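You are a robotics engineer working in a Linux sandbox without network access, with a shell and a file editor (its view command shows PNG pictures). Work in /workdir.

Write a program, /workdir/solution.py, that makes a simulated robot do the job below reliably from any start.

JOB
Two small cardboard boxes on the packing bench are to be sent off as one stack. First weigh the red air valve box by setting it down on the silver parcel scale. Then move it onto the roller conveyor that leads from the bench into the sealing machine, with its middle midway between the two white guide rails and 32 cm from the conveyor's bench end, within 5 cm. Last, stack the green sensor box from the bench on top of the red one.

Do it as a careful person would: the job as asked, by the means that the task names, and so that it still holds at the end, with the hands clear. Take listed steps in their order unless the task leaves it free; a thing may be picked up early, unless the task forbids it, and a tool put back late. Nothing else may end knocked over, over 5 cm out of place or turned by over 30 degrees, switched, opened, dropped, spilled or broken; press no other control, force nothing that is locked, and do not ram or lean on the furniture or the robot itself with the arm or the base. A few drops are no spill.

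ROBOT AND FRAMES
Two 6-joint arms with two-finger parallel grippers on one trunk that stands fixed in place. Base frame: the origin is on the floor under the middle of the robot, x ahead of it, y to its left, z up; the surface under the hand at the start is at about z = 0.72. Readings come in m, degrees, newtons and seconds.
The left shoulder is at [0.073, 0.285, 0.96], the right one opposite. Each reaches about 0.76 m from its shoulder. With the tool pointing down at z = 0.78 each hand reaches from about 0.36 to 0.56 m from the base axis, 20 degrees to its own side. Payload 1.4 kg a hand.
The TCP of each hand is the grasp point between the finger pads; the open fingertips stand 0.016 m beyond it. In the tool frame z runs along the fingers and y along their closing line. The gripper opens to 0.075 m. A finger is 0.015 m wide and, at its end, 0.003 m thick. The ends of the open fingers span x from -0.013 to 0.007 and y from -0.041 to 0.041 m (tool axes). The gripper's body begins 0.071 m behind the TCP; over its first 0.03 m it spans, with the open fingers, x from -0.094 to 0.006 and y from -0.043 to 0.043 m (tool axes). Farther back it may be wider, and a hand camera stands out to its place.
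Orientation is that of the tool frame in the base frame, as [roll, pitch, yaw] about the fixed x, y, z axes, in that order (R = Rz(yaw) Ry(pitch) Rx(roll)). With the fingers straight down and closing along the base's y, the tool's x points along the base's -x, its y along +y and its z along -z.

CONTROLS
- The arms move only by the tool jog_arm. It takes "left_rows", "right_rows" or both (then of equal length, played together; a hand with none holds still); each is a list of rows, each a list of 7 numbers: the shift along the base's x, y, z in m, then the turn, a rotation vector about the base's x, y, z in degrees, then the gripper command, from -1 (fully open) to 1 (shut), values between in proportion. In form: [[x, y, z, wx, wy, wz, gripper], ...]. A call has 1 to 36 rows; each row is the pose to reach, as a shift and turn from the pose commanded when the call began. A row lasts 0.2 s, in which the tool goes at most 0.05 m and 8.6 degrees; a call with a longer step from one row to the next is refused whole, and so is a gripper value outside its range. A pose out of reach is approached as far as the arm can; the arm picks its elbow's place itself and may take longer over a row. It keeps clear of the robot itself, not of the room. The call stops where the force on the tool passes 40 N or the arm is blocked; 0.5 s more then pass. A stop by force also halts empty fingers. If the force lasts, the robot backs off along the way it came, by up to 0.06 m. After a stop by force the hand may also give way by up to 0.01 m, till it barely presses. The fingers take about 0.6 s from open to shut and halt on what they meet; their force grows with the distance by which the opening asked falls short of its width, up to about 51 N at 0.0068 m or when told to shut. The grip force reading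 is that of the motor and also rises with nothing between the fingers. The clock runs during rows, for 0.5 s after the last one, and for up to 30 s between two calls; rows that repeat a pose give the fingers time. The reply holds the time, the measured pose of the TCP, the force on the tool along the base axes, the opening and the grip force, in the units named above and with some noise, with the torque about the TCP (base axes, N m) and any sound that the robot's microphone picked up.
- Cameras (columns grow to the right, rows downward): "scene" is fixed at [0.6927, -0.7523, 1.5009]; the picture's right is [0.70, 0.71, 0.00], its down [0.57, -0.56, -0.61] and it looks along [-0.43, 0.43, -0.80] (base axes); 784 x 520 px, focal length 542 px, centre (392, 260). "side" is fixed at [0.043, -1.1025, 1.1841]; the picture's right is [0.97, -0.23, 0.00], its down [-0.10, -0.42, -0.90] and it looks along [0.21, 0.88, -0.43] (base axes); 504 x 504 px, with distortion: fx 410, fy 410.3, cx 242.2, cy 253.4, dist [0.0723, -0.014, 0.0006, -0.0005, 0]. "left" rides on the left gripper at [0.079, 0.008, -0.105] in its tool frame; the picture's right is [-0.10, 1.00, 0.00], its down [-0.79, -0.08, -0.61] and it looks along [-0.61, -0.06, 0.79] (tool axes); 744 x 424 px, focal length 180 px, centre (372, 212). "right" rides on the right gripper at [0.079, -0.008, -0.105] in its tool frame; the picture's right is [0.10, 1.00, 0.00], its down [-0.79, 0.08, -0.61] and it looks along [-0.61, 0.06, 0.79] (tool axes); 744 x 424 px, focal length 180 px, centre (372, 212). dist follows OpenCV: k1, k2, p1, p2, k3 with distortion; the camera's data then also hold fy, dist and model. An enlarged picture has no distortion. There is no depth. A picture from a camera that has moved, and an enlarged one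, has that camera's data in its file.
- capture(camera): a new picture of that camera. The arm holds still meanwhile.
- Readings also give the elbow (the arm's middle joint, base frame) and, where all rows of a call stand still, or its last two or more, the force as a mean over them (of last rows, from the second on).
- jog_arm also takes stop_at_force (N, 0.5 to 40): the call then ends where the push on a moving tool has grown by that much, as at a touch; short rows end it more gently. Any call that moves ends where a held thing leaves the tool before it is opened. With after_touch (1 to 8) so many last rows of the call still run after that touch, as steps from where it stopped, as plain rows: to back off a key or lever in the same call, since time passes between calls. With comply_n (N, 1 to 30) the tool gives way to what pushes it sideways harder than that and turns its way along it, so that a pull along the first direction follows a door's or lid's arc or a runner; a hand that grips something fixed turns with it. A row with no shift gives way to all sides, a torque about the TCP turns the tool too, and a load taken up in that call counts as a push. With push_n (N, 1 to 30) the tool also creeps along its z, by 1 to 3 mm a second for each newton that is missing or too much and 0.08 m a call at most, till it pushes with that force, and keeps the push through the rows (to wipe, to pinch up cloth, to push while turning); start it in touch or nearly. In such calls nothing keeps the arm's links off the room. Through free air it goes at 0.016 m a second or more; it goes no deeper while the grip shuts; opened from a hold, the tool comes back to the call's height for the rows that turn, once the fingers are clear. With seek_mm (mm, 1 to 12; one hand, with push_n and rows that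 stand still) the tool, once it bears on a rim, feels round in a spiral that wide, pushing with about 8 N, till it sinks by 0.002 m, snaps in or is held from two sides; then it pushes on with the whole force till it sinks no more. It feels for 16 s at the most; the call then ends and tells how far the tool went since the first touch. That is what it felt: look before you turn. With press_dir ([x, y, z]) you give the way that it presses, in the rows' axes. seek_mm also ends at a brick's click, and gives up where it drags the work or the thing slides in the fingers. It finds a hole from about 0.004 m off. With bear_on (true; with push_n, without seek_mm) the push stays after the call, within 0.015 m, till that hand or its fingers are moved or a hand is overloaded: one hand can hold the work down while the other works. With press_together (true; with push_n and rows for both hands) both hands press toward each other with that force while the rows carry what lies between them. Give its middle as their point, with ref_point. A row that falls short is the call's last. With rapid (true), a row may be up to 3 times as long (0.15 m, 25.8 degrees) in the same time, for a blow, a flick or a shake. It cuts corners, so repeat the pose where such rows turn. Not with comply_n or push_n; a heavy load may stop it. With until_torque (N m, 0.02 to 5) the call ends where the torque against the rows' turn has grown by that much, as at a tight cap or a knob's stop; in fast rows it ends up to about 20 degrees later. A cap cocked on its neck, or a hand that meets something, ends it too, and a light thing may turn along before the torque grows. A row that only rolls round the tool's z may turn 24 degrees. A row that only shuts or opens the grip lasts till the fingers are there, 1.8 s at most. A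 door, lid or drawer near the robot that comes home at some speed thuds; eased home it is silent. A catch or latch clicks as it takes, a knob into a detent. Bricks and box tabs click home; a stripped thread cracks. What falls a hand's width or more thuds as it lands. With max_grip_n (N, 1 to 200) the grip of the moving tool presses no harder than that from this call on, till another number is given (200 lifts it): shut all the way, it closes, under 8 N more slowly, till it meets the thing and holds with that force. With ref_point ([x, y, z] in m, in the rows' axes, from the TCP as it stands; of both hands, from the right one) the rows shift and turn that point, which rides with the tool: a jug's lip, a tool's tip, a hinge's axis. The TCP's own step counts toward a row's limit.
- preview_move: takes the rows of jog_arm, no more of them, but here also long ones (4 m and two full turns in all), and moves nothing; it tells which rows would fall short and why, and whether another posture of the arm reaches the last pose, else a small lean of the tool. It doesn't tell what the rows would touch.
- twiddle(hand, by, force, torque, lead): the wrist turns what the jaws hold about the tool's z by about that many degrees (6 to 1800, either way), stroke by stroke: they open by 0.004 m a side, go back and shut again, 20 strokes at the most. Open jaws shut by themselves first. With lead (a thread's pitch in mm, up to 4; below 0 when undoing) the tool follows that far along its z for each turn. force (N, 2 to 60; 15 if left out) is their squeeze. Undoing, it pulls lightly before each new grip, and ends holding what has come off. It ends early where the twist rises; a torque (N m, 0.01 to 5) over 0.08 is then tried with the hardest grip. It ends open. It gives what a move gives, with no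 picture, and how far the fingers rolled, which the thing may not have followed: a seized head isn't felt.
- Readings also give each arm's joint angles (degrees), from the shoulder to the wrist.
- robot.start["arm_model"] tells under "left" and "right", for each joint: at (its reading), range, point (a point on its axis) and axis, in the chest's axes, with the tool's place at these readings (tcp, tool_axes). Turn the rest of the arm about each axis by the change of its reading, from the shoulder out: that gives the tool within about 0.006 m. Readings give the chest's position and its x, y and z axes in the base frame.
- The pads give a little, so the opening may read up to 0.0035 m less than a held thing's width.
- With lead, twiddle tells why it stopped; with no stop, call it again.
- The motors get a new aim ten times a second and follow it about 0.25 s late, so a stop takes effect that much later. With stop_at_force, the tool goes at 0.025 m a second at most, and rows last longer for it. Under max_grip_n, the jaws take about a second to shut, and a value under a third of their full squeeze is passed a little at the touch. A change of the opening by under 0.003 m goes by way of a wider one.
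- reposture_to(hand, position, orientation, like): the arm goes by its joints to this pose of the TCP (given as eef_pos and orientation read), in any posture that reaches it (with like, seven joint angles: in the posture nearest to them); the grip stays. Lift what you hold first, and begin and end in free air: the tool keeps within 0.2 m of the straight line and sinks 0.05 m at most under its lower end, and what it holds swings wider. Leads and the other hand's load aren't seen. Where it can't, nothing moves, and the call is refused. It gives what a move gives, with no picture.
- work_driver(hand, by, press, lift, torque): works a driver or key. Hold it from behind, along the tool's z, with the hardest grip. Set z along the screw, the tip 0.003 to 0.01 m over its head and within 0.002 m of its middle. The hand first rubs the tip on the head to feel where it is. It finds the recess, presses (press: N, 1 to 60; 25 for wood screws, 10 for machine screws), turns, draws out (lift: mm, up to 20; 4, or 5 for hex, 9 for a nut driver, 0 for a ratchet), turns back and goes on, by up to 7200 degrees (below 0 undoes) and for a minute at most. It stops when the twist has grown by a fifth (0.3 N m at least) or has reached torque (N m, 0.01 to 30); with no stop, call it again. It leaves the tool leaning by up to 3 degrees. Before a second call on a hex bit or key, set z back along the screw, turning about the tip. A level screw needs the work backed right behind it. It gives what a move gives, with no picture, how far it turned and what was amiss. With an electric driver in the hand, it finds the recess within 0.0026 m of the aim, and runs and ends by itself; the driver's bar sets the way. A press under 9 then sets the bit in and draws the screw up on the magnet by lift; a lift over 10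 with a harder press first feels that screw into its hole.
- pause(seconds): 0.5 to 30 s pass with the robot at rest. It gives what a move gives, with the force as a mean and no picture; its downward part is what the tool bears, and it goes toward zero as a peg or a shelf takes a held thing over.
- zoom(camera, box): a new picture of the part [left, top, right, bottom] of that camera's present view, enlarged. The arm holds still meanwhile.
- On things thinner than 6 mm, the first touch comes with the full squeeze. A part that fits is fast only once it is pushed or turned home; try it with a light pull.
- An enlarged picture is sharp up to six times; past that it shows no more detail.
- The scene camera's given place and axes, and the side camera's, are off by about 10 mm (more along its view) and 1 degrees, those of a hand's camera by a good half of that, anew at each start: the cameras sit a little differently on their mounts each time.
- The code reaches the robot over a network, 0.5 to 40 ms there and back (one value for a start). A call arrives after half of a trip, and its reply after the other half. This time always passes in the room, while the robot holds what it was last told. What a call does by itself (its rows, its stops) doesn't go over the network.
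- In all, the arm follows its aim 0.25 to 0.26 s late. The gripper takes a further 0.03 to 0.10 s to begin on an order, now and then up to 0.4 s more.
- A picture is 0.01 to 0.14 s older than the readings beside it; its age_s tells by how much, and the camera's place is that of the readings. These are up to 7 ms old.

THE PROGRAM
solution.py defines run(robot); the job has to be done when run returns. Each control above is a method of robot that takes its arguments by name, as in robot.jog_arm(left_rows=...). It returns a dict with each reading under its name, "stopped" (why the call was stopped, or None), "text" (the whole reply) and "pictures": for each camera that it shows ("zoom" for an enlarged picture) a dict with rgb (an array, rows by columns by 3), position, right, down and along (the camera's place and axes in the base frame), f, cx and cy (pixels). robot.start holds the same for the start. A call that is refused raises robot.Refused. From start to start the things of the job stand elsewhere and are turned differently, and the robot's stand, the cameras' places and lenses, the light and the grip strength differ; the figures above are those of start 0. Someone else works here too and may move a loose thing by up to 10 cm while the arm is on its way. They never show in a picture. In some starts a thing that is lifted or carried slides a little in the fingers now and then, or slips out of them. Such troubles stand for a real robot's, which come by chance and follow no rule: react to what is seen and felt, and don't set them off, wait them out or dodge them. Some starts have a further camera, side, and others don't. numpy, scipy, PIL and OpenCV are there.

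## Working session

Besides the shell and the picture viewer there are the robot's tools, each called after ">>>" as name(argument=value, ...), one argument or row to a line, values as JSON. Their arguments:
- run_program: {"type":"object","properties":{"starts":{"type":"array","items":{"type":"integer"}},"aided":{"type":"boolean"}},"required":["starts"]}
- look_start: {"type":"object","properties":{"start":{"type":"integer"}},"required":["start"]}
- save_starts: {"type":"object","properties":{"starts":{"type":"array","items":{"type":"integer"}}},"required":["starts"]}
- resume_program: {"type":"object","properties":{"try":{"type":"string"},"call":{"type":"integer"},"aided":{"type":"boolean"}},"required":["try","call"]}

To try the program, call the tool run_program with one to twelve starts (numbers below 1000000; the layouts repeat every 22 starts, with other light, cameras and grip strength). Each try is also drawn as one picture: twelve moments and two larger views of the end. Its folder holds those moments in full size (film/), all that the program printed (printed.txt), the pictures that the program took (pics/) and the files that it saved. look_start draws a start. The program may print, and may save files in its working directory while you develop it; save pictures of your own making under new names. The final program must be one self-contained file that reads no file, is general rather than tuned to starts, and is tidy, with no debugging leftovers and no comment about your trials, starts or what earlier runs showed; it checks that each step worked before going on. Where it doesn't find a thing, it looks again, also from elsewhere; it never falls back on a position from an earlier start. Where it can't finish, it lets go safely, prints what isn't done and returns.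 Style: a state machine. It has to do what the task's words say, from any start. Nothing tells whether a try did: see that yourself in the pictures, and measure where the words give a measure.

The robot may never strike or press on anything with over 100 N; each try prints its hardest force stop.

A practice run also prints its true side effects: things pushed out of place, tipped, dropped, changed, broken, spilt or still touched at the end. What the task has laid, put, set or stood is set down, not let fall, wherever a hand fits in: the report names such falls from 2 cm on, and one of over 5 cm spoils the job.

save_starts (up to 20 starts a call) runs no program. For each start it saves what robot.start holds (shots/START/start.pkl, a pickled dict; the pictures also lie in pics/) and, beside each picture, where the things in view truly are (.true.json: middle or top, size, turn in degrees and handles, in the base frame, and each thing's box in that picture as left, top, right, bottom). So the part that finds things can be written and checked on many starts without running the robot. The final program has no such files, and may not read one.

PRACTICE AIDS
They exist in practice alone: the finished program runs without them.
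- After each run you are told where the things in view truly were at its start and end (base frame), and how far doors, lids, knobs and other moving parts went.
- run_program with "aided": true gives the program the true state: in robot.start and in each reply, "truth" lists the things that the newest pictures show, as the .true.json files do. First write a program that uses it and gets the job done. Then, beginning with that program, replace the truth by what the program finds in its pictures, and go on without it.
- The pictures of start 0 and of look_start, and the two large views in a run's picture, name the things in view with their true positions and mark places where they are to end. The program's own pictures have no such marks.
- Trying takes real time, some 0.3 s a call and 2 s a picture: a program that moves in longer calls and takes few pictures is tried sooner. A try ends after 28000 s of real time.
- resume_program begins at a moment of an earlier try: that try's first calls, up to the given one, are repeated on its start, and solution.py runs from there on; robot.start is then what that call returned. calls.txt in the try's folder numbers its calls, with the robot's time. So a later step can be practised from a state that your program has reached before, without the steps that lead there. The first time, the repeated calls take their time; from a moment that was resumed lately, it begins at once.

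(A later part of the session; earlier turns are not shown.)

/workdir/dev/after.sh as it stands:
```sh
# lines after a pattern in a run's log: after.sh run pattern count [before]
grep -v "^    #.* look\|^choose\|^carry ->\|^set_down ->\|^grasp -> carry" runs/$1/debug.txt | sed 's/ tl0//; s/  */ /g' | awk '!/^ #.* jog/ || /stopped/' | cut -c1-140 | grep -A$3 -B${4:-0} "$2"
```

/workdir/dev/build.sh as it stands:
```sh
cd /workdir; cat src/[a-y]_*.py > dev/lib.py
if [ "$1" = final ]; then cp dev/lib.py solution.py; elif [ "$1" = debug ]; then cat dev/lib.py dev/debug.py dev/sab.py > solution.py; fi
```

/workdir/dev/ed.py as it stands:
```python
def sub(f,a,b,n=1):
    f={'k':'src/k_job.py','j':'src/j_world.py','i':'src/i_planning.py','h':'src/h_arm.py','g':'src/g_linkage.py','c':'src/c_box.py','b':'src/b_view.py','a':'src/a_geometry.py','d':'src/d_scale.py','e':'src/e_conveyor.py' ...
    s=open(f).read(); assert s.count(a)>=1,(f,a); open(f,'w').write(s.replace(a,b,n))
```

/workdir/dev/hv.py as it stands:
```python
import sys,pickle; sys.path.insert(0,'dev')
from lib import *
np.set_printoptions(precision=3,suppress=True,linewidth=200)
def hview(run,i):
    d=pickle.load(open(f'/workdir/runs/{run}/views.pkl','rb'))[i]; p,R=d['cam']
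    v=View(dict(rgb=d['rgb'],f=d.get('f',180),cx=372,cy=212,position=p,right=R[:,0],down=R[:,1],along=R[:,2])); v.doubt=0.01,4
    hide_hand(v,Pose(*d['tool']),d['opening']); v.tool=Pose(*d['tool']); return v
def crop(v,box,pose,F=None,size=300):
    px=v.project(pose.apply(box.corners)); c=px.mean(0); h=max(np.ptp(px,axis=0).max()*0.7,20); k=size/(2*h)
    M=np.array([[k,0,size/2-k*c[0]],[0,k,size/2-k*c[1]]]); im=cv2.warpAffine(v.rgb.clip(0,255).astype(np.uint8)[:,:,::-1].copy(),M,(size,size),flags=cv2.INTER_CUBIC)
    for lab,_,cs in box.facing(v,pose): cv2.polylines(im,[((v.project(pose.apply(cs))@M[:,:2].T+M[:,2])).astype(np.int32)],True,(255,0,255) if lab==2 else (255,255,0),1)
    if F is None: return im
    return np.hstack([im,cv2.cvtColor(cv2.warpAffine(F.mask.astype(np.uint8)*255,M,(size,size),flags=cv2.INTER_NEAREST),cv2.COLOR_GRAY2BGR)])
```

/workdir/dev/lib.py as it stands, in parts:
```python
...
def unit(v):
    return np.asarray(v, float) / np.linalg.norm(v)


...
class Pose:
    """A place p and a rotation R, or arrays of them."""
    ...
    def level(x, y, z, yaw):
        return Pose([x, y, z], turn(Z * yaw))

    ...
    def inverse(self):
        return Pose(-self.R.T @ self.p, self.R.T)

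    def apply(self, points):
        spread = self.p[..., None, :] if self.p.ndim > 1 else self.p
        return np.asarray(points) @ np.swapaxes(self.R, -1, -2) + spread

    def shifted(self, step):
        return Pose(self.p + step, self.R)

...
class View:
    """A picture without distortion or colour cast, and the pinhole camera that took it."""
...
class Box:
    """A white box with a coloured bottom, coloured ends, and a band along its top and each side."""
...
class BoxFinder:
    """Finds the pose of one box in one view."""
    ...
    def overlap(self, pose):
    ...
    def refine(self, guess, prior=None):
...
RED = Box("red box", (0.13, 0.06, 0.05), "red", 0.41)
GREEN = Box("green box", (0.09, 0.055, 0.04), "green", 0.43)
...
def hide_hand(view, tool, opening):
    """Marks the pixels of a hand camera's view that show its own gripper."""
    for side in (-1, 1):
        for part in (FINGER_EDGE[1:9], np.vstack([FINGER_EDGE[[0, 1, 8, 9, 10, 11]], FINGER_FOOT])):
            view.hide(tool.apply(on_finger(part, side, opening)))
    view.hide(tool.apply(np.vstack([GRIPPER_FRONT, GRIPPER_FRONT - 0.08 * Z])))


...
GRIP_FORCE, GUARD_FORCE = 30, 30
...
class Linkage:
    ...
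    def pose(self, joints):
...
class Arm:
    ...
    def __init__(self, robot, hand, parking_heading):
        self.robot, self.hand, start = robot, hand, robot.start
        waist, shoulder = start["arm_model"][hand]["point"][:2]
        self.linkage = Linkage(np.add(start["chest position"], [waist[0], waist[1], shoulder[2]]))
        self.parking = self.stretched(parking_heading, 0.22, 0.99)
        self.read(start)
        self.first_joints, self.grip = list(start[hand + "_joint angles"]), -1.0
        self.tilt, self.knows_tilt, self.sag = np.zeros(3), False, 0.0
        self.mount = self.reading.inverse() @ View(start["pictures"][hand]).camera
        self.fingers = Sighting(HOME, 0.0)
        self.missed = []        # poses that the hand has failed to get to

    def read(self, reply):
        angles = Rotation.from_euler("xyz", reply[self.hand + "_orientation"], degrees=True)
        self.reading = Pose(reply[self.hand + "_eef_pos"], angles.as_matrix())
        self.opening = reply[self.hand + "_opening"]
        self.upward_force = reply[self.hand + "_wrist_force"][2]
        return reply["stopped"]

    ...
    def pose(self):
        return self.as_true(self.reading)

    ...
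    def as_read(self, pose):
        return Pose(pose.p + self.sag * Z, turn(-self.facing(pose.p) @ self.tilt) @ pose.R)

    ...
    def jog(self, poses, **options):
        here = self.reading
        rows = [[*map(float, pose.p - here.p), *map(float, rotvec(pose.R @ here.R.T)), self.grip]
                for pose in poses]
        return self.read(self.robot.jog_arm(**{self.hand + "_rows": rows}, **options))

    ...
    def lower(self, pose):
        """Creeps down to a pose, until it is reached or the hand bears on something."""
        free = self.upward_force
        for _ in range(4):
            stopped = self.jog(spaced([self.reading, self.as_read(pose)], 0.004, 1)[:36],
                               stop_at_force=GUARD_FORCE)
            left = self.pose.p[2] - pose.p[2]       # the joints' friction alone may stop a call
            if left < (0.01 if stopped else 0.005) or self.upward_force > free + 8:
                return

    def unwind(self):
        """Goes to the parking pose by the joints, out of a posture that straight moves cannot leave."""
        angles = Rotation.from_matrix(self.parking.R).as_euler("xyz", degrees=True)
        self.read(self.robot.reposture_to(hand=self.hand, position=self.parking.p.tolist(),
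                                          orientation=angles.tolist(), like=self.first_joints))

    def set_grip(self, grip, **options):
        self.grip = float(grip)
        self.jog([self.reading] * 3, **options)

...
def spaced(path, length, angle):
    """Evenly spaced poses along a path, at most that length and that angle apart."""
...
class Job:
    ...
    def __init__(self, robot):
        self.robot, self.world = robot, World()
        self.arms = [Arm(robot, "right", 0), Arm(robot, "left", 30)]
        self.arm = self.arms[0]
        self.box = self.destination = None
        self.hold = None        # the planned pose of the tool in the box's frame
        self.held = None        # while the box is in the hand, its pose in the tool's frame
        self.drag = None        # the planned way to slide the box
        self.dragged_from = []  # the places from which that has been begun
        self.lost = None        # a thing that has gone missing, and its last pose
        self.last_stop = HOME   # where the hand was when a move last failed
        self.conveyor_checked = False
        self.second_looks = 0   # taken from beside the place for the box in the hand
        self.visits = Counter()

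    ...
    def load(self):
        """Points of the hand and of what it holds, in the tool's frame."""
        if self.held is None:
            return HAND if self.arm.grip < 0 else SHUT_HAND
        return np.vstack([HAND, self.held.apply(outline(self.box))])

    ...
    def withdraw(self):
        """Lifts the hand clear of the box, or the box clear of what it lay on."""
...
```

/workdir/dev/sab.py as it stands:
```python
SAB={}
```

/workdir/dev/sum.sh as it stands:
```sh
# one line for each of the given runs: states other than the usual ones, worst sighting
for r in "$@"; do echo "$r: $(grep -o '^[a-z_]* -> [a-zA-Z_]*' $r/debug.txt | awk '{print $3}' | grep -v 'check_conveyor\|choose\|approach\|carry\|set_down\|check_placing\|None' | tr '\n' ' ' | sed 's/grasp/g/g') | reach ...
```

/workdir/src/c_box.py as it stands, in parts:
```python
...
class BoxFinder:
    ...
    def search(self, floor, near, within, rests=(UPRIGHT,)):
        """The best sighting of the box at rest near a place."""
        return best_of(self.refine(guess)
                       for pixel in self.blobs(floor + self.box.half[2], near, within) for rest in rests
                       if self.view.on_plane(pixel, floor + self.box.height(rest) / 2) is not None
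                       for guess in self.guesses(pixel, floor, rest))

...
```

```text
truly, at the end (base frame, m): parts pack middle [0.362, -0.316, 0.745], turned 43.0 degrees; parcel scale pan top [0.599, 0.054, 0.74], turned 135.0 degrees; infeed conveyor top [0.362, -0.326, 0.72], turned 135.0 degrees; parts pack middle [0.361, -0.319, 0.79], turned -138.0 degrees; measuring jug middle [0.192, 0.521, 0.794], turned 148.0 degrees; sixth infeed roller middle [0.367, -0.366, 0.698], turned to 0.0 degrees (shut 0.0, open 360.0); seventh infeed roller middle [0.323, -0.409, 0.698], turned to 0.0 degrees (shut 0.0, open 360.0); fifth infeed roller middle [0.41, -0.322, 0.698], turned to -0.4 degrees (shut 0.0, open 360.0); eighth infeed roller middle [0.28, -0.453, 0.698], turned to 0.0 degrees (shut 0.0, open 360.0); fourth infeed roller middle [0.454, -0.279, 0.698], turned to 0.0 degrees (shut 0.0, open 360.0); ninth infeed roller middle [0.236, -0.496, 0.698], turned to 0.0 degrees (shut 0.0, open 360.0); third infeed roller middle [0.497, -0.235, 0.698], turned to 0.0 degrees (shut 0.0, open 360.0); flap kicker middle [0.082, -0.593, 1.141], turned to -0.0 degrees (shut 0.0, open 92.0); tenth infeed roller middle [0.193, -0.54, 0.698], turned to 0.0 degrees (shut 0.0, open 360.0); plain side flap of box a-twelve middle [0.626, 0.52, 1.025], turned to -5.0 degrees (shut 90.0, open -10.0); second infeed roller middle [0.541, -0.192, 0.698], turned to 0.0 degrees (shut 0.0, open 360.0)
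truly, parts that move: third infeed roller turns from 0 (shut) to 360 (open) degrees: 0 at the start, 0 to 0 on the way, 0 at the end; fourth infeed roller turns from 0 (shut) to 360 (open) degrees: 0 at the start, 0 to 0 on the way, 0 at the end; second infeed roller turns from 0 (shut) to 360 (open) degrees: 0 at the start, 0 to 0 on the way, 0 at the end; fifth infeed roller turns from 0 (shut) to 360 (open) degrees: 0 at the start, -0.4 to 0 on the way, -0.4 at the end; first infeed roller turns from 0 (shut) to 360 (open) degrees: 0 at the start, 0 to 0 on the way, 0 at the end; sixth infeed roller turns from 0 (shut) to 360 (open) degrees: 0 at the start, 0 to 0 on the way, 0 at the end; seventh infeed roller turns from 0 (shut) to 360 (open) degrees: 0 at the start, 0 to 0 on the way, 0 at the end; parcel scale tare button slides from 0 (shut) to 2 (open) mm: -0 at the start, -0 to -0 on the way, -0 at the end
The red box is weighed.
Done: the red box is weighed and lies on the conveyor, with the green box on top.

start 1061: the program ran to its end; ended at 110 s after 77 calls; force stops 0; side effects: none; picture: runs/027_start1061/film.png
truly, at the start (base frame, m): parts pack middle [0.383, 0.222, 0.747], turned -16.0 degrees; parcel scale pan top [0.569, 0.312, 0.74], turned 180.0 degrees; infeed conveyor top [0.536, -0.125, 0.72], turned 180.0 degrees; parts pack middle [0.314, 0.389, 0.742], turned -97.0 degrees; parcel scale tare button middle [0.514, 0.416, 0.741], slid to -0.0 (shut 0.0, open 0.002); parcel scale middle [0.569, 0.33, 0.731], turned 180.0 degrees; sealed parcel middle [0.53, 0.6, 0.772], turned -177.0 degrees; first infeed roller middle [0.568, 0.158, 0.698], turned to 0.0 degrees (shut 0.0, open 360.0); third infeed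 roller middle [0.568, 0.035, 0.698], turned to 0.0 degrees (shut 0.0, open 360.0); fourth infeed roller middle [0.568, -0.027, 0.698], turned to 0.0 degrees (shut 0.0, open 360.0); second infeed roller middle [0.568, 0.096, 0.698], turned to 0.0 degrees (shut 0.0, open 360.0); plain side flap of box a-twelve middle [0.125, 0.66, 1.025], turned to -5.0 degrees (shut 90.0, open -10.0); fifth infeed roller middle [0.568, -0.088, 0.698], turned to 0.0 degrees (shut 0.0, open 360.0); sixth infeed roller middle [0.568, -0.15, 0.698], turned to 0.0 degrees (shut 0.0, open 360.0); seventh infeed roller middle [0.568, -0.211, 0.698], turned to 0.0 degrees (shut 0.0, open 360.0)
truly, at the end (base frame, m): parts pack middle [0.534, -0.125, 0.745], turned 110.0 degrees; parcel scale pan top [0.569, 0.312, 0.74], turned 180.0 degrees; infeed conveyor top [0.536, -0.125, 0.72], turned 180.0 degrees; parts pack middle [0.528, -0.131, 0.79], turned 110.0 degrees; plain side flap of box a-twelve middle [0.125, 0.66, 1.025], turned to -5.0 degrees (shut 90.0, open -10.0); flap kicker middle [0.527, -0.512, 1.141], turned to -0.0 degrees (shut 0.0, open 92.0); parcel scale tare button middle [0.514, 0.416, 0.741], slid to -0.0 (shut 0.0, open 0.002); sealed parcel middle [0.53, 0.6, 0.772], turned -177.0 degrees; near end flap of the unmarked box middle [0.536, -0.607, 0.949], turned to 86.7 degrees (shut 90.0, open -10.0); eighth infeed roller middle [0.568, -0.272, 0.698], turned to 0.0 degrees (shut 0.0, open 360.0); ninth infeed roller middle [0.568, -0.334, 0.698], turned to 0.0 degrees (shut 0.0, open 360.0); seventh infeed roller middle [0.568, -0.211, 0.698], turned to 0.0 degrees (shut 0.0, open 360.0); parcel scale middle [0.569, 0.33, 0.731], turned 180.0 degrees; tenth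 infeed roller middle [0.568, -0.395, 0.698], turned to 0.0 degrees (shut 0.0, open 360.0); sixth infeed roller middle [0.568, -0.15, 0.698], turned to 0.0 degrees (shut 0.0, open 360.0); eleventh infeed roller middle [0.568, -0.457, 0.698], turned to 0.0 degrees (shut 0.0, open 360.0)
truly, parts that move: parcel scale tare button slides from 0 (shut) to 2 (open) mm: -0 at the start, -0 to -0 on the way, -0 at the end; first infeed roller turns from 0 (shut) to 360 (open) degrees: 0 at the start, 0 to 0 on the way, 0 at the end; third infeed roller turns from 0 (shut) to 360 (open) degrees: 0 at the start, 0 to 0 on the way, 0 at the end; fourth infeed roller turns from 0 (shut) to 360 (open) degrees: 0 at the start, 0 to 0 on the way, 0 at the end; second infeed roller turns from 0 (shut) to 360 (open) degrees: 0 at the start, 0 to 0 on the way, 0 at the end; plain side flap of box a-twelve turns from 90 (shut) to -10 (open) degrees: -5 at the start, -5 to -5 on the way, -5 at the end; fifth infeed roller turns from 0 (shut) to 360 (open) degrees: 0 at the start, 0 to 0 on the way, 0 at the end; sixth infeed roller turns from 0 (shut) to 360 (open) degrees: 0 at the start, 0 to 0 on the way, 0 at the end
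The red box is weighed.
Done: the red box is weighed and lies on the conveyor, with the green box on top.

start 1065: the program ran to its end; ended at 137 s after 99 calls; force stops 0; side effects: none; picture: runs/027_start1065/film.png
truly, at the start (base frame, m): parts pack middle [0.517, -0.263, 0.747], turned 75.0 degrees; parcel scale pan top [0.562, -0.444, 0.74], turned 90.0 degrees; infeed conveyor top [0.125, -0.537, 0.72], turned 90.0 degrees; parts pack middle [0.683, -0.16, 0.742], turned -100.0 degrees; measuring jug middle [0.55, 0.18, 0.794], turned 70.0 degrees; third infeed roller middle [0.285, -0.568, 0.698], turned to 0.0 degrees (shut 0.0, open 360.0); second infeed roller middle [0.347, -0.568, 0.698], turned to 0.0 degrees (shut 0.0, open 360.0); fourth infeed roller middle [0.224, -0.568, 0.698], turned to 0.0 degrees (shut 0.0, open 360.0); first infeed roller middle [0.408, -0.568, 0.698], turned to 0.0 degrees (shut 0.0, open 360.0); fifth infeed roller middle [0.162, -0.568, 0.698], turned to 0.0 degrees (shut 0.0, open 360.0); parcel scale middle [0.58, -0.444, 0.731], turned 90.0 degrees; sixth infeed roller middle [0.101, -0.568, 0.698], turned to 0.0 degrees (shut 0.0, open 360.0)
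truly, at the end (base frame, m): parts pack middle [0.13, -0.535, 0.745], turned -1.0 degrees; parcel scale pan top [0.562, -0.444, 0.74], turned 90.0 degrees; infeed conveyor top [0.125, -0.537, 0.72], turned 90.0 degrees; parts pack middle [0.13, -0.536, 0.79], turned 179.0 degrees; third infeed roller middle [0.285, -0.568, 0.698], turned to 0.0 degrees (shut 0.0, open 360.0); fourth infeed roller middle [0.224, -0.568, 0.698], turned to 0.0 degrees (shut 0.0, open 360.0); second infeed roller middle [0.347, -0.568, 0.698], turned to 0.0 degrees (shut 0.0, open 360.0); pen pot middle [0.53, 0.59, 0.771], turned 90.0 degrees; fifth infeed roller middle [0.162, -0.568, 0.698], turned to -0.0 degrees (shut 0.0, open 360.0); first infeed roller middle [0.408, -0.568, 0.698], turned to 0.0 degrees (shut 0.0, open 360.0); parcel scale middle [0.58, -0.444, 0.731], turned 90.0 degrees; measuring jug middle [0.55, 0.18, 0.794], turned 70.0 degrees; sixth infeed roller middle [0.101, -0.568, 0.698], turned to -0.0 degrees (shut 0.0, open 360.0)
truly, parts that move: third infeed roller turns from 0 (shut) to 360 (open) degrees: 0 at the start, 0 to 0 on the way, 0 at the end; second infeed roller turns from 0 (shut) to 360 (open) degrees: 0 at the start, 0 to 0 on the way, 0 at the end; fourth infeed roller turns from 0 (shut) to 360 (open) degrees: 0 at the start, 0 to 0 on the way, 0 at the end; first infeed roller turns from 0 (shut) to 360 (open) degrees: 0 at the start, 0 to 0 on the way, 0 at the end; fifth infeed roller turns from 0 (shut) to 360 (open) degrees: 0 at the start, 0 to 0 on the way, -0 at the end; sixth infeed roller turns from 0 (shut) to 360 (open) degrees: 0 at the start, 0 to 0 on the way, -0 at the end; seventh infeed roller turns from 0 (shut) to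 360 (open) degrees: 0 at the start, 0 to 0 on the way, 0 at the end; eighth infeed roller turns from 0 (shut) to 360 (open) degrees: 0 at the start, 0 to 0 on the way, 0 at the end
The red box is weighed.
Done: the red box is weighed and lies on the conveyor, with the green box on top.

start 1068: the program ran to its end; ended at 156 s after 114 calls; force stops 0; side effects: none; picture: runs/027_start1068/film.png
truly, at the start (base frame, m): parts pack middle [0.485, -0.245, 0.747], turned 114.0 degrees; parcel scale pan top [0.562, -0.482, 0.74], turned 90.0 degrees; infeed conveyor top [0.125, -0.586, 0.72], turned 90.0 degrees; parts pack middle [0.683, -0.16, 0.742], turned -72.0 degrees; measuring jug middle [0.55, 0.13, 0.794], turned 70.0 degrees; third infeed roller middle [0.285, -0.618, 0.698], turned to 0.0 degrees (shut 0.0, open 360.0); fourth infeed roller middle [0.224, -0.618, 0.698], turned to 0.0 degrees (shut 0.0, open 360.0); second infeed roller middle [0.347, -0.618, 0.698], turned to 0.0 degrees (shut 0.0, open 360.0); fifth infeed roller middle [0.162, -0.618, 0.698], turned to 0.0 degrees (shut 0.0, open 360.0); first infeed roller middle [0.408, -0.618, 0.698], turned to 0.0 degrees (shut 0.0, open 360.0); sixth infeed roller middle [0.101, -0.618, 0.698], turned to 0.0 degrees (shut 0.0, open 360.0); parcel scale middle [0.58, -0.482, 0.731], turned 90.0 degrees; seventh infeed roller middle [0.04, -0.618, 0.698], turned to 0.0 degrees (shut 0.0, open 360.0)
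truly, at the end (base frame, m): parts pack middle [0.128, -0.594, 0.745], turned -178.0 degrees; parcel scale pan top [0.562, -0.482, 0.74], turned 90.0 degrees; infeed conveyor top [0.125, -0.586, 0.72], turned 90.0 degrees; parts pack middle [0.129, -0.598, 0.79], turned -179.0 degrees; pen pot middle [0.53, 0.54, 0.771], turned 90.0 degrees; third infeed roller middle [0.285, -0.618, 0.698], turned to 0.0 degrees (shut 0.0, open 360.0); fourth infeed roller middle [0.224, -0.618, 0.698], turned to 0.0 degrees (shut 0.0, open 360.0); parcel scale middle [0.58, -0.482, 0.731], turned 90.0 degrees; second infeed roller middle [0.347, -0.618, 0.698], turned to 0.0 degrees (shut 0.0, open 360.0)
truly, parts that move: third infeed roller turns from 0 (shut) to 360 (open) degrees: 0 at the start, 0 to 0 on the way, 0 at the end; fourth infeed roller turns from 0 (shut) to 360 (open) degrees: 0 at the start, 0 to 0 on the way, 0 at the end; second infeed roller turns from 0 (shut) to 360 (open) degrees: 0 at the start, 0 to 0 on the way, 0 at the end; fifth infeed roller turns from 0 (shut) to 360 (open) degrees: 0 at the start, 0 to 0 on the way, 0 at the end; first infeed roller turns from 0 (shut) to 360 (open) degrees: 0 at the start, 0 to 0 on the way, 0 at the end; sixth infeed roller turns from 0 (shut) to 360 (open) degrees: 0 at the start, 0 to 0 on the way, 0 at the end; seventh infeed roller turns from 0 (shut) to 360 (open) degrees: 0 at the start, 0 to 0 on the way, 0 at the end; eighth infeed roller turns from 0 (shut) to 360 (open) degrees: 0 at the start, 0 to 0 on the way, 0 at the end
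The red box is weighed.
Done: the red box is weighed and lies on the conveyor, with the green box on top.

start 1070: the program ran to its end; ended at 135 s after 103 calls; force stops 0; side effects: none; picture: runs/027_start1070/film.png
truly, at the start (base frame, m): parts pack middle [0.414, -0.224, 0.747], turned 89.0 degrees; parcel scale pan top [0.512, -0.512, 0.74], turned 90.0 degrees; infeed conveyor top [0.075, -0.586, 0.72], turned 90.0 degrees; parts pack middle [0.638, -0.186, 0.742], turned -86.0 degrees; measuring jug middle [0.5, 0.13, 0.794], turned 70.0 degrees; parcel scale middle [0.53, -0.512, 0.731], turned 90.0 degrees; second infeed roller middle [0.297, -0.618, 0.698], turned to 0.0 degrees (shut 0.0, open 360.0); third infeed roller middle [0.235, -0.618, 0.698], turned to 0.0 degrees (shut 0.0, open 360.0); first infeed roller middle [0.358, -0.618, 0.698], turned to 0.0 degrees (shut 0.0, open 360.0); parcel scale tare button middle [0.616, -0.457, 0.741], slid to -0.0 (shut 0.0, open 0.002); fourth infeed roller middle [0.174, -0.618, 0.698], turned to 0.0 degrees (shut 0.0, open 360.0)
truly, at the end (base frame, m): parts pack middle [0.079, -0.588, 0.745], turned -1.0 degrees; parcel scale pan top [0.512, -0.512, 0.74], turned 90.0 degrees; infeed conveyor top [0.075, -0.586, 0.72], turned 90.0 degrees; parts pack middle [0.077, -0.589, 0.79], turned 178.0 degrees; pen pot middle [0.48, 0.54, 0.771], turned 90.0 degrees; spray bottle trigger middle [0.646, 0.507, 0.947], turned to -0.0 degrees (shut 0.0, open 20.0); parcel scale middle [0.53, -0.512, 0.731], turned 90.0 degrees; measuring jug middle [0.5, 0.13, 0.794], turned 70.0 degrees; second infeed roller middle [0.297, -0.618, 0.698], turned to 0.0 degrees (shut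 0.0, open 360.0); third infeed roller middle [0.235, -0.618, 0.698], turned to 0.0 degrees (shut 0.0, open 360.0); first infeed roller middle [0.358, -0.618, 0.698], turned to 0.0 degrees (shut 0.0, open 360.0); parcel scale tare button middle [0.616, -0.457, 0.741], slid to -0.0 (shut 0.0, open 0.002)
truly, parts that move: second infeed roller turns from 0 (shut) to 360 (open) degrees: 0 at the start, 0 to 0 on the way, 0 at the end; third infeed roller turns from 0 (shut) to 360 (open) degrees: 0 at the start, 0 to 0 on the way, 0 at the end; first infeed roller turns from 0 (shut) to 360 (open) degrees: 0 at the start, 0 to 0 on the way, 0 at the end; parcel scale tare button slides from 0 (shut) to 2 (open) mm: -0 at the start, -0 to -0 on the way, -0 at the end; fourth infeed roller turns from 0 (shut) to 360 (open) degrees: 0 at the start, 0 to 0 on the way, 0 at the end; spray bottle trigger turns from 0 (shut) to 20 (open) degrees: -0 at the start, -0 to -0 on the way, -0 at the end; fifth infeed roller turns from 0 (shut) to 360 (open) degrees: 0 at the start, 0 to 0 on the way, 0 at the end; sixth infeed roller turns from 0 (shut) to 360 (open) degrees: 0 at the start, 0 to 0 on the way, 0 at the end
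The red box is weighed.
Done: the red box is weighed and lies on the conveyor, with the green box on top.

start 1071: the program ran to its end; ended at 146 s after 102 calls; force stops 0; side effects: none; picture: runs/027_start1071/film.png
truly, at the start (base frame, m): parts pack middle [0.433, -0.248, 0.747], turned -50.0 degrees; parcel scale pan top [0.512, -0.559, 0.74], turned 90.0 degrees; infeed conveyor top [0.075, -0.536, 0.72], turned 90.0 degrees; parts pack middle [0.655, -0.315, 0.742], turned 79.0 degrees; third infeed roller middle [0.235, -0.568, 0.698], turned to 0.0 degrees (shut 0.0, open 360.0); second infeed roller middle [0.297, -0.568, 0.698], turned to 0.0 degrees (shut 0.0, open 360.0); fourth infeed roller middle [0.174, -0.568, 0.698], turned to 0.0 degrees (shut 0.0, open 360.0); first infeed roller middle [0.358, -0.568, 0.698], turned to 0.0 degrees (shut 0.0, open 360.0); measuring jug middle [0.5, 0.18, 0.794], turned 70.0 degrees; fifth infeed roller middle [0.112, -0.568, 0.698], turned to 0.0 degrees (shut 0.0, open 360.0); sixth infeed roller middle [0.051, -0.568, 0.698], turned to 0.0 degrees (shut 0.0, open 360.0); parcel scale middle [0.53, -0.559, 0.731], turned 90.0 degrees; seventh infeed roller middle [-0.011, -0.568, 0.698], turned to 0.0 degrees (shut 0.0, open 360.0); parcel scale tare button middle [0.616, -0.504, 0.741], slid to -0.0 (shut 0.0, open 0.002)
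truly, at the end (base frame, m): parts pack middle [0.084, -0.54, 0.745], turned 0.0 degrees; parcel scale pan top [0.512, -0.559, 0.74], turned 90.0 degrees; infeed conveyor top [0.075, -0.536, 0.72], turned 90.0 degrees; parts pack middle [0.083, -0.543, 0.79], turned 1.0 degrees; pen pot middle [0.48, 0.59, 0.771], turned 90.0 degrees; second infeed roller middle [0.297, -0.568, 0.698], turned to 0.0 degrees (shut 0.0, open 360.0); measuring jug middle [0.5, 0.18, 0.794], turned 70.0 degrees; third infeed roller middle [0.235, -0.568, 0.698], turned to 0.0 degrees (shut 0.0, open 360.0); first infeed roller middle [0.358, -0.568, 0.698], turned to 0.0 degrees (shut 0.0, open 360.0); fourth infeed roller middle [0.174, -0.568, 0.698], turned to 0.0 degrees (shut 0.0, open 360.0); spray bottle trigger middle [0.645, 0.558, 0.947], turned to -0.0 degrees (shut 0.0, open 20.0); fifth infeed roller middle [0.112, -0.568, 0.698], turned to 0.0 degrees (shut 0.0, open 360.0); parcel scale middle [0.53, -0.559, 0.731], turned 90.0 degrees
truly, parts that move: third infeed roller turns from 0 (shut) to 360 (open) degrees: 0 at the start, 0 to 0 on the way, 0 at the end; second infeed roller turns from 0 (shut) to 360 (open) degrees: 0 at the start, 0 to 0 on the way, 0 at the end; fourth infeed roller turns from 0 (shut) to 360 (open) degrees: 0 at the start, 0 to 0 on the way, 0 at the end; first infeed roller turns from 0 (shut) to 360 (open) degrees: 0 at the start, 0 to 0 on the way, 0 at the end; fifth infeed roller turns from 0 (shut) to 360 (open) degrees: 0 at the start, 0 to 0 on the way, 0 at the end; sixth infeed roller turns from 0 (shut) to 360 (open) degrees: 0 at the start, 0 to 0 on the way, 0 at the end; seventh infeed roller turns from 0 (shut) to 360 (open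) degrees: 0 at the start, 0 to 0 on the way, 0 at the end; parcel scale tare button slides from 0 (shut) to 2 (open) mm: -0 at the start, -0 to -0 on the way, -0 at the end
The red box is weighed.
Done: the red box is weighed and lies on the conveyor, with the green box on top.
```

```bash
cd /workdir; sh dev/sum.sh runs/027_*; for r in 1051 1056; do echo == $r; grep -B9 -A5 "passed its limit" runs/027_start$r/debug.txt | cut -c1-170; done
```

```text
runs/027_start1050: g g g g g g finish  | reach: 0 | confirm: 0.87 0.44 0.99 
runs/027_start1051: g g g finish  | reach: 0 | confirm: 0.92 0.32 0.39 0.99 
runs/027_start1053: g g look_again g g finish  | reach: 0 | confirm: 0.89 0.91 0.6 0.98 
runs/027_start1054: g g g regrip look_again g look_again g look_again g g g finish  | reach: 1 | confirm: 0.91 0.57 0.57 0.92 
runs/027_start1056: g g g finish  | reach: 0 | confirm: 0.86 0.35 0.41 0.99 
runs/027_start1058: g draw_nearer g g g draw_nearer g finish  | reach: 0 | confirm: 0.49 0.51 0.98 
runs/027_start1059: g g g g g regrip g finish  | reach: 0 | confirm: 0.82 0.73 0.99 
runs/027_start1061: g g g finish  | reach: 0 | confirm: 0.88 0.64 0.96 
runs/027_start1065: g g draw_nearer g finish  | reach: 0 | confirm: 0.98 0.54 0.99 
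runs/027_start1068: g g draw_nearer g finish  | reach: 0 | confirm: 0.6 0.32 0.98 
runs/027_start1070: g g draw_nearer g finish  | reach: 0 | confirm: 0.97 0.57 0.99 
runs/027_start1071: g g draw_nearer g finish finish  | reach: 0 | confirm: 0.94 0.45 1.0 
== 1051
    #21 look 6 r fq0.95
   held [ 0.4 -0.2 -1.7] [ 0.8 -0.1  0.2] q [98.8 98.8]
   confirm True 0.92 scale [ 531.6 -451.1  740. ] y1 l0
   target [ 531.6 -451.1  765. ] -90 scale
    #22 jog r 3 p [ 529.7 -449.8  781.6] F [ 0.7 -0.1 -1.8] o 59.9 32.3  
    #23 jog r 5 p [ 533.7 -454.   769.8] F [ 6.7 -1.3  1.2] o 59.9 31.6  
    #24 jog r 3 p [ 534.  -452.4  769.1] F [ 4.5 -0.4  4.8] o 59.9 31.9  
    #25 jog r 2 p [ 534.2 -451.5  768.6] F [-1.2  0.6  4.8] o 59.9 32.4  
    #26 jog r 2 p [ 533.9 -452.   767.9] F [-6.2  0.9  7.5] o 59.9 32.2  
    #27 jog r 3 p [ 531.3 -451.3  761.4] F [0.1 0.6 1.2] o 74.8 0.0 stopped in row 1 (right hand): the force on the tool passed its limit at 40 N (the readings are from a
    #28 jog r 7 p [ 529.7 -450.2  844.4] F [-4.5  1.5 -1.7] o 75.0 0.1  ['stops so far:1, the hardest at 40 N']
set_down -> check_placing 
    #30 look 7 r fq0.95
   sight True red b [ 532.1 -451.3  765. ] y-90 l0 q [98.9 98.9] tilt [1.8 3.8 0. ] sag 6.5
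check_placing -> choose 
== 1056
    #21 look 6 r fq1.00
   held [1.7 0.3 0.3] [0.2 0.4 0. ] q [95.7 95.7]
   confirm True 0.86 scale [ 462.8 -538.6  740. ] y1 l0
   target [ 462.8 -538.6  765. ] 60 scale
    #22 jog r 3 p [ 465.5 -537.3  782.5] F [ 0.7  1.4 -1.1] o 60.0 30.4  
    #23 jog r 1 p [ 463.6 -538.4  778.1] F [ 0.9  0.7 -0.5] o 60.0 30.7  
    #24 jog r 5 p [ 463.7 -538.9  768.3] F [0.2 1.1 6.1] o 60.0 30.7  
    #25 jog r 3 p [ 464.  -538.5  767.9] F [ 4.3 -1.6  7.1] o 60.0 30.6  
    #26 jog r 2 p [ 463.8 -539.   767.4] F [ 4.5 -1.   7.6] o 60.0 30.3  
    #27 jog r 3 p [ 467.  -539.6  759.4] F [-0.2 -0.3  0.2] o 74.8 0.1 stopped in row 1 (right hand): the force on the tool passed its limit at 40 N (the readings are fro
    #28 jog r 7 p [ 462.4 -536.9  844.8] F [ 0.8  0.7 -2.4] o 74.8 0.0  ['stops so far:1, the hardest at 40 N']
set_down -> check_placing 
    #30 look 7 r fq1.00
   sight True red b [ 465.3 -540.3  765. ] y60 l0 q [100. 100.] tilt [-0.1  1.1  0. ] sag 4.0
check_placing -> choose 
```

```bash
cd /workdir; cat > dev/t_low.py <<'E'
import re,sys,glob,numpy as np
out=[]
for f in sorted(sum((glob.glob(f'runs/{p}*/debug.txt') for p in sys.argv[1:]),[])):
    L=open(f).read().split('\n')
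    for i,l in enumerate(L):
        if l.startswith('set_down -> check'):
            j=i-1
            while 'target' not in L[j]: j-=1
            rows=[]
            for k in L[j+1:i]:
                m=re.search(r'jog \w (\d+) p \[(.*?)\] F \[(.*?)\] o ([\d.]+) (.*)',k)
                if m: rows.append((int(m[1]),float(m[2].split()[2]),float(m[3].split()[2]),float(m[4]),'stopped' in m[5]))
            o=next(n for n,r in enumerate(rows) if r[3]>70)
            out.append((rows[o-1][1]-rows[o][1],f[5:-10],L[j].split()[-1],' '.join(f"{r[0]}:{r[1]-rows[o-1][1]:.1f}/{r[2]:.0f}{'S'*r[4]}" for r in rows[:o+1])))
d=np.array([o[0] for o in out]); print(len(d),np.percentile(d,[0,10,25,50,75,90,100]).round(1))
out.sort(reverse=True)
for o in out[:14]+out[14::7]: print(f'{o[0]:.1f}',*o[1:])
E
python dev/t_low.py 021 022 027
```

```text
100 [-2.5 -1.3 -0.4  2.5  6.9  9.4 26.3]
26.3 022_start1039 box 2:10.7/-1 1:13.3/-1 1:15.3/-0 1:13.1/-0 6:3.2/2 4:1.2/3 4:0.4/3 4:0.0/6 3:-26.3/3
17.5 022_start1047 scale 3:15.7/-4 1:18.8/-3 1:7.4/-1 5:2.7/0 4:1.8/4 4:0.4/6 4:0.0/6 3:-17.5/2
13.8 027_start1068 conveyor 3:11.5/0 1:9.9/-0 5:3.4/6 4:0.0/11 3:-13.8/2
10.8 022_start1036 conveyor 2:9.6/0 6:0.0/19 3:-10.8/2
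10.6 022_start1046 conveyor 4:12.1/1 5:1.4/6 2:0.0/14 3:-10.6/1
10.4 027_start1061 box 4:32.9/1 1:14.1/1 5:1.0/2 2:0.5/2 2:0.0/2 2:0.0/4 3:-10.4/2
10.4 027_start1059 box 3:12.7/2 5:0.5/8 2:0.0/14 3:-10.4/1
10.4 021_start1018 conveyor 3:7.3/1 6:0.0/16 3:-10.4/1
10.2 021_start1008 scale 2:16.3/-3 1:14.9/-1 1:10.8/-2 5:2.3/2 3:0.4/5 3:0.0/8 3:-10.2/3
9.7 027_start1070 conveyor 3:12.7/-0 5:0.6/7 2:0.0/13 3:-9.7/2
9.4 027_start1051 conveyor 5:13.9/0 5:1.3/8 2:0.0/17 3:-9.4/1
9.3 027_start1053 scale 4:16.5/-2 1:10.9/-1 5:1.6/2 3:1.0/4 3:0.5/5 3:0.0/5 3:-9.3/3
9.2 027_start1058 conveyor 3:7.1/-1 5:0.0/18 3:-9.2/2
9.1 021_start1012 scale 3:13.2/-1 1:10.1/0 5:0.6/3 3:0.0/8 3:-9.1/2
8.4 021_start1018 box 3:11.7/2 5:0.0/11 3:-8.4/1
7.2 021_start1011 scale 3:11.6/-2 1:6.6/-2 5:1.3/4 4:0.0/9 3:-7.2/5
6.7 022_start1036 box 4:14.2/2 1:9.1/1 5:0.0/12 3:-6.7/2
6.1 027_start1068 scale 3:12.5/-2 5:2.3/1 3:1.4/2 3:0.8/4 3:0.0/5 3:-6.1/4
4.4 027_start1059 bench 4:22.9/1 1:15.1/0 5:1.6/6 2:1.1/6 2:0.0/10 3:-4.4/6
2.6 027_start1070 box 4:19.2/1 1:12.8/-0 5:0.0/4 3:-2.6/2
1.2 022_start1038 box 4:19.3/1 1:13.7/-0 5:0.0/6 3:-1.2/3
0.3 027_start1050 bench 2:22.4/2 1:11.1/1 1:12.3/-1 1:14.9/-0 5:0.9/3 2:0.9/2 2:0.0/5 3:-0.3/3
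-0.3 022_start1049 box 3:18.0/1 1:13.3/0 5:0.0/4 3:0.3/1
-0.4 027_start1065 conveyor 3:13.8/0 5:0.0/9 3:0.4/1
-0.9 022_start1047 bench 3:14.0/-0 1:16.6/-1 5:0.0/0 3:0.9/1
-1.3 021_start1013 scale 4:15.6/-1 1:8.6/-1 1:11.6/-3 5:2.4/1 3:0.5/2 3:0.0/6 3:1.3/-0
-1.9 027_start1050 conveyor 2:17.0/-2 5:0.0/3 3:1.9/3
```

```bash
cd /workdir; cp -r src src_v3; python - <<'E'
import sys; sys.path.insert(0,'dev')
from ed import sub
sub('h','''        """Creeps down to a pose, until it is reached or the hand bears on something."""
        free = self.upward_force
        for _ in range(4):
            stopped = self.jog(spaced([self.reading, self.as_read(pose)], 0.004, 1)[:36],
                               stop_at_force=GUARD_FORCE)
            left = self.pose.p[2] - pose.p[2]       # the joints' friction alone may stop a call
            if left < (0.01 if stopped else 0.005) or self.upward_force > free + 8:
                return
''','''        """Creeps down to a pose, until it is reached or the hand bears on something."""
        free, self.pressed = self.upward_force, 0.0
        for _ in range(4):
            poses = spaced([self.reading, self.as_read(pose)], 0.004, 1)[:36]
            stopped = self.jog(poses, stop_at_force=GUARD_FORCE)
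            self.pressed = 0.0 if stopped else self.pressed + self.reading.p[2] - poses[-1].p[2]
            left = self.pose.p[2] - pose.p[2]       # the joints' friction alone may stop a call
            if left < (0.01 if stopped else 0.005) or self.upward_force > free + 8:
                return

    def release(self):
        """Opens the lowered hand, after easing off so that it does not spring down."""
        if self.pressed > 0.004:
            self.jog([self.reading.shifted(min(self.pressed - 0.002, 0.04) * Z)] * 2)
        self.set_grip(-1)
''')
sub('h','''        self.missed = []        # poses that the hand has failed to get to
''','''        self.missed = []        # poses that the hand has failed to get to
        self.pressed = 0.0      # how far the last lowering was aimed beyond where it ended
''')
sub('k','''        self.held = None
        self.arm.set_grip(-1)
        self.withdraw()
''','''        self.held = None
        self.arm.release()
        self.withdraw()
''')
E
sh dev/build.sh debug; sh dev/after.sh 027_start1054 "grasp -> regrip" 30 12 | cut -c1-130;  grep -B12 -A3 "grasp -> regrip" runs/027_start1059/debug.txt | cut -c1-140; grep -B6 -A12 "finish -> choose\|finish -> look" runs/027_start1071/debug.txt | cut -c1-200
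```

```text
 sight True scale [570. 284.5 740. ] y90 l0 q [63.1 63.1] tilt [1.2 0.7 0. ] sag -1.2
 target [570. 284.5 765. ] -75 scale
 held [-1.5 -0.6 1.8] [ -0.7 -22. -0.1] q [98.8 98.8]
 confirm True 0.91 scale [566. 286. 740.] y90 l0
 target [566. 286. 765.] -75 scale
 sight True red b [559.1 290.1 765. ] y-73 l0 q [98.2 98.2] tilt [2.6 1.3 0. ] sag 2.1
check_placing -> choose 
 sight True red b [561.7 284.7 765. ] y-73 l0 q [74.4 74.5] tilt [1.4 1.6 0. ] sag 2.7
approach -> grasp hold [-0. 0. -1.] [ 0. 0. -50.]
 sight True red b [561.2 282.1 765. ] y-74 l0 q [67.6 67.6] tilt [1.1 1.6 0. ] sag 4.0
 sight True red b [562.6 282.3 765. ] y-72 l0 q [47.7 49.5] tilt [0.3 1.5 0. ] sag 4.0
 held [33. -0.8 31.3] [ 1.5 49.2 2.6] q [ 2. 78.]
grasp -> regrip 
 #49 jog l 1 p [569.4 284.6 825.5] F [ 1.7 -0.1 0.3] o 25.2 0.1 stopped in row 1 (left hand): the held thing left the tool; the co
recover -> look_again 
look_again -> choose red b [564.9 281.5 765. ] y-76 l0 green [304.8 360.4 742. ] y-1 l0 scale [566. 286. 740.] y90 l0 conve [ 527.
 sight True red b [564.9 284.9 765. ] y-76 l0 q [89.8 90.1] tilt [1.5 1.6 0. ] sag 1.8
approach -> grasp hold [-0. 0. -1.] [ -0. 0. -50.]
 sight True red b [564.3 282.7 765. ] y-77 l0 q [68.3 69.5] tilt [1.3 1.7 0. ] sag 4.4
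 sight True red b [564.7 282.7 765. ] y-76 l0 q [49.4 50.2] tilt [0.1 1.7 0. ] sag 4.1
 held [-0.5 0.3 -1. ] [ 0.3 51.3 -0.6] q [98.7 98.7]
 target [ 528. -127.2 745. ] -81 conveyor
 target [ 528. -127.2 745. ] -81 conveyor
 #68 jog l 15 p [597.8 99. 835.8] F [ 1.8 -0.9 -1.8] o 27.2 0.1 stopped in row 8 (left hand): the held thing left the tool; the co
recover -> look_again 
look_again -> choose red b [584.8 222.5 765. ] y-79 l0 green [304.8 360.4 742. ] y-1 l0 scale [566. 286. 740.] y90 l0 conve [ 527.
 sight True red b [583.1 225. 765. ] y-79 l0 q [95.3 95.3] tilt [1.7 1.6 0. ] sag 2.6
approach -> grasp hold [ 0. 0. -1.] [ -0. 0. -50.]
 sight True red b [581.6 223.8 765. ] y-79 l0 q [70.1 70.1] tilt [1.3 1.4 0. ] sag 4.6
 sight True red b [582.5 221.9 765. ] y-79 l0 q [52.1 53.5] tilt [-0.1 1.6 0. ] sag 3.3
 held [-1.8 0.5 1. ] [-0.1 51.6 -0.5] q [99.6 99.6]
 target [ 528. -127.2 745. ] -81 conveyor
 target [ 528. -127.2 745. ] -81 conveyor
 #87 jog l 13 p [589.7 29.5 824.6] F [-5.1 1.7 0.3] o 25.4 0.0 stopped in row 9 (left hand): the held thing left the tool; the com
recover -> look_again 
look_again -> choose red b [596.8 141.8 750.5] y-79 l8 green [304.8 360.4 742. ] y-1 l0 scale [566. 286. 740.] y90 l0 conve [ 527.
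 sight True red b [597.5 143.6 754.7] y-78 l7 q [93.1 99.5] tilt [-0.1 1.6 0. ] sag 3.3
approach -> grasp hold [-0. -0. -1.] [ -0. 0. -50.]
 sight True red b [598. 143.3 755.9] y-78 l8 q [85.3 85.3] tilt [-0.1 1.6 0. ] sag 3.3
 sight True red b [599.3 143.5 753.6] y-77 l10 q [82.8 82.8] tilt [-0.1 1.6 0. ] sag 3.3
 held [ 1. 0.2 -1.7] [ 0.2 50.9 -0.4] q [91. 91.]
 target [ 528. -127.2 745. ] -81 conveyor
 target [ 528. -127.2 745. ] -81 conveyor
    #101 look 25 r fq0.99
   sight True green [418.9 169.1 742. ] y-122 l0 q [98.6 98.6] tilt [1.7 2.2 0. ] sag 5.1
    #102 jog r 8 p [416.1 165.  755.5] F [-3.4 -6.   1.6] o 74.8 0.0  
    #103 jog r 1 p [420.3 171.  754.3] F [-4.8 -5.9  1.3] o 74.8 0.1  
    #104 jog r 1 p [420.2 171.  753.3] F [1.5 1.3 1.1] o 74.8 0.0  
    #105 look 26 r fq0.99
   sight True green [418.1 170.4 742. ] y-121 l0 q [90.1 90.1] tilt [2.  2.6 0. ] sag 7.5
    #106 jog r 3 p [419.4 170.6 752.4] F [0.6 1.1 1.9] o 54.8 30.9  
    #107 jog r 3 p [414.4 163.3 774.3] F [ 0.2  0.5 -0.8] o 54.8 30.2  
    #108 jog r 1 p [418.9 168.1 790.3] F [ 7.8 10.1 -3.5] o 54.5 29.9  
    #109 look 27 r fq0.99
   held [18.1 -0.6 18.4] [ 0.4 27.7  0.4] q [ 4.9 96.8]
grasp -> regrip 
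    #110 jog r 1 p [420.5 170.9 801.1] F [-1.6 -3.3 -1.2] o 54.5 29.6  
    #111 jog r 8 p [422.5 174.9 781.2] F [3.7 4.4 0.5] o 54.5 30.2  
    #112 jog r 3 p [421.9 173.  773.9] F [-2.8 -4.8  2.3] o 54.5 29.9  
   sight True green [  79.3 -542.8  790. ] y0 l0 q [93.6 93.6] tilt [-2.3  4.6  0. ] sag 3.0
check_placing -> choose 
choose -> finish 
    #98 look 29 r fq1.00
   sight True green [  85.5 -506.8  780.8] y-179 l7 q [64.7 65.3] tilt [-2.3  4.6  0. ] sag 3.0
   sight True red b [  85.5 -542.6  745. ] y-0 l0 q [84.3 84.3] tilt [1.1 3.5 0. ] sag 13.5
finish -> choose red b [  85.5 -542.6  745. ] y-0 l0 green [  85.5 -506.8  780.8] y-179 l7 scale [ 515.9 -558.3  740. ] y-1 l0 conve [  72.9 -544.2  720. ] y0 l0 
choose -> approach 
    #99 jog r 2 p [  85.7 -525.4  912.9] F [ 0.4 -4.2  0.1] o 74.8 0.0  
    #100 look 30 r fq1.00
   sight True green [  86.4 -543.4  778.9] y0 l7 q [46.2 89.5] tilt [1.1 3.5 0. ] sag 13.5
approach -> choose 
choose -> finish 
    #101 look 31 r fq1.00
   sight True green [  79.3 -538.   790. ] y0 l0 q [63.9 91.8] tilt [-2.   5.8  0. ] sag 0.6
   sight True red b [  88.5 -537.3  745. ] y-0 l0 q [96.9 96.9] tilt [1.5 3.5 0. ] sag 1.7
    #102 jog r 10 p [ 278.3 -296.7  990.3] F [-1.7 -0.7 -2.5] o 74.8 0.1  
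finish -> None red b [  88.5 -537.3  745. ] y-0 l0 green [  79.3 -538.   790. ] y0 l0 scale [ 515.9 -558.3  740. ] y-1 l0 conve [  72.9 -544.2  720. ] y0 l0 
```

```bash
cd /workdir; cat > dev/t_x.py <<'E'
import sys,pickle,numpy as np,cv2,time
sys.path.insert(0,'/workdir/dev')
from lib import *
from hv import hview,crop
ims=[]
for i in (28,29,30,31):
    v=hview('027_start1071',i); F=BoxFinder(GREEN,v); s=F.refine(Pose.level(0.0793,-0.5428,0.79,0)); print(i,v.cast,s.quality,F.overlap(s.pose),s.pose.p)
    ims.append(crop(v,GREEN,s.pose,F))
cv2.imwrite('/workdir/dev/views.png',np.vstack([np.hstack(ims[:2]),np.hstack(ims[2:])]))
E
python dev/t_x.py
```

```text
28 [103.473 103.558 103.652] 0.9335908045977012 0.9669333333333333 [ 0.083 -0.549  0.789]
29 [106.19  106.22  106.346] 0.6471327539195637 0.91359918200409 [ 0.079 -0.544  0.791]
30 [106.77  106.753 106.858] 0.8844550327575937 0.9434187016081 [ 0.086 -0.542  0.778]
31 [103.064 103.135 103.246] 0.9058544303797468 0.9662447257383966 [ 0.086 -0.542  0.778]
```

View /workdir/dev/views.png

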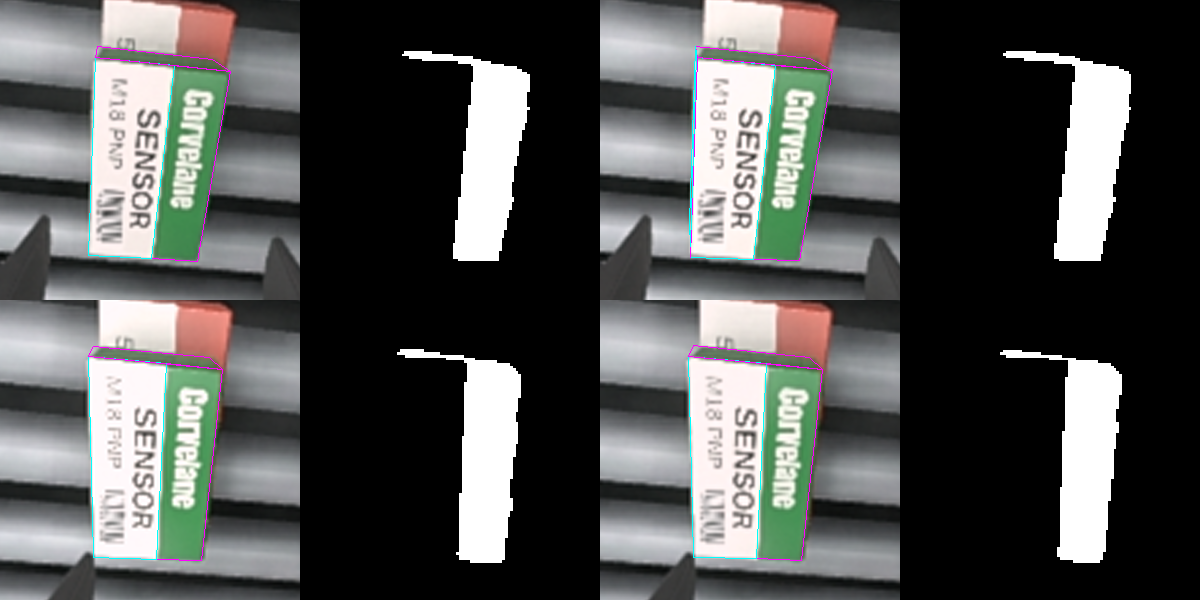

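```bash
cd /workdir; cat > dev/t_graze.py <<'E'
import sys,pickle,re,glob,numpy as np
sys.path.insert(0,'/workdir/dev')
import lib
from lib import *
from multiprocessing import Pool
def one(run):
    V=pickle.load(open(run+'/views.pkl','rb')); out=[]; cur=None
    for l in open(run+'/debug.txt'):
        m=re.search(r'look (\d+)',l)
        if m: cur=int(m[1]); continue
        m=re.search(r'sight True (red b|green) \[(.*?)\] y(\S+) l0 ',l)
        if not m: continue
        d=V[cur]; p,R=d['cam']; v=View(dict(rgb=d['rgb'],f=d['f'],cx=372,cy=212,position=p,right=R[:,0],down=R[:,1],along=R[:,2])); v.doubt=0.01,4
        hide_hand(v,Pose(*d['tool']),d['opening']); box=RED if m[1][0]=='r' else GREEN
        g=Pose.level(*np.array(m[2].split(),float)/1000,float(m[3])); q=[]
        for least in (0,0.04,0.08,0.12):
            def facing(self,view,pose,least=least):
                eye=pose.inverse().apply(view.camera.p)
                return [p for p in self.patches if p[1]@unit(eye-p[2].mean(axis=0))>least*(sys._getframe(2).f_code.co_name!='draw' and sys._getframe(1).f_code.co_name!='draw')]
            Box.facing=facing
            q.append(BoxFinder(box,v).refine(g).quality)
        out.append(q)
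    return out
if __name__=='__main__':
    Q=np.array(sum(Pool(2).map(one,sorted(glob.glob('runs/027*'))),[]))
    print(len(Q)); print(np.percentile(Q,[5,10,25,50,75],axis=0).round(3)); print(Q.mean(0).round(3))
    for k in (1,2,3): d=Q[:,k]-Q[:,0]; print((d>0.05).sum(),(d<-0.05).sum(),d.min().round(2),d.max().round(2))
E
time python dev/t_graze.py
```

```text
261
[[0.488 0.488 0.488 0.488]
 [0.684 0.684 0.684 0.717]
 [0.86  0.875 0.883 0.888]
 [0.949 0.953 0.957 0.955]
 [0.988 0.988 0.988 0.987]]
[0.882 0.887 0.89  0.89 ]
12 1 -0.1 0.26
17 0 -0.05 0.26
19 2 -0.11 0.3
real	0m23.991s
user	0m41.020s
sys	0m0.912s
```

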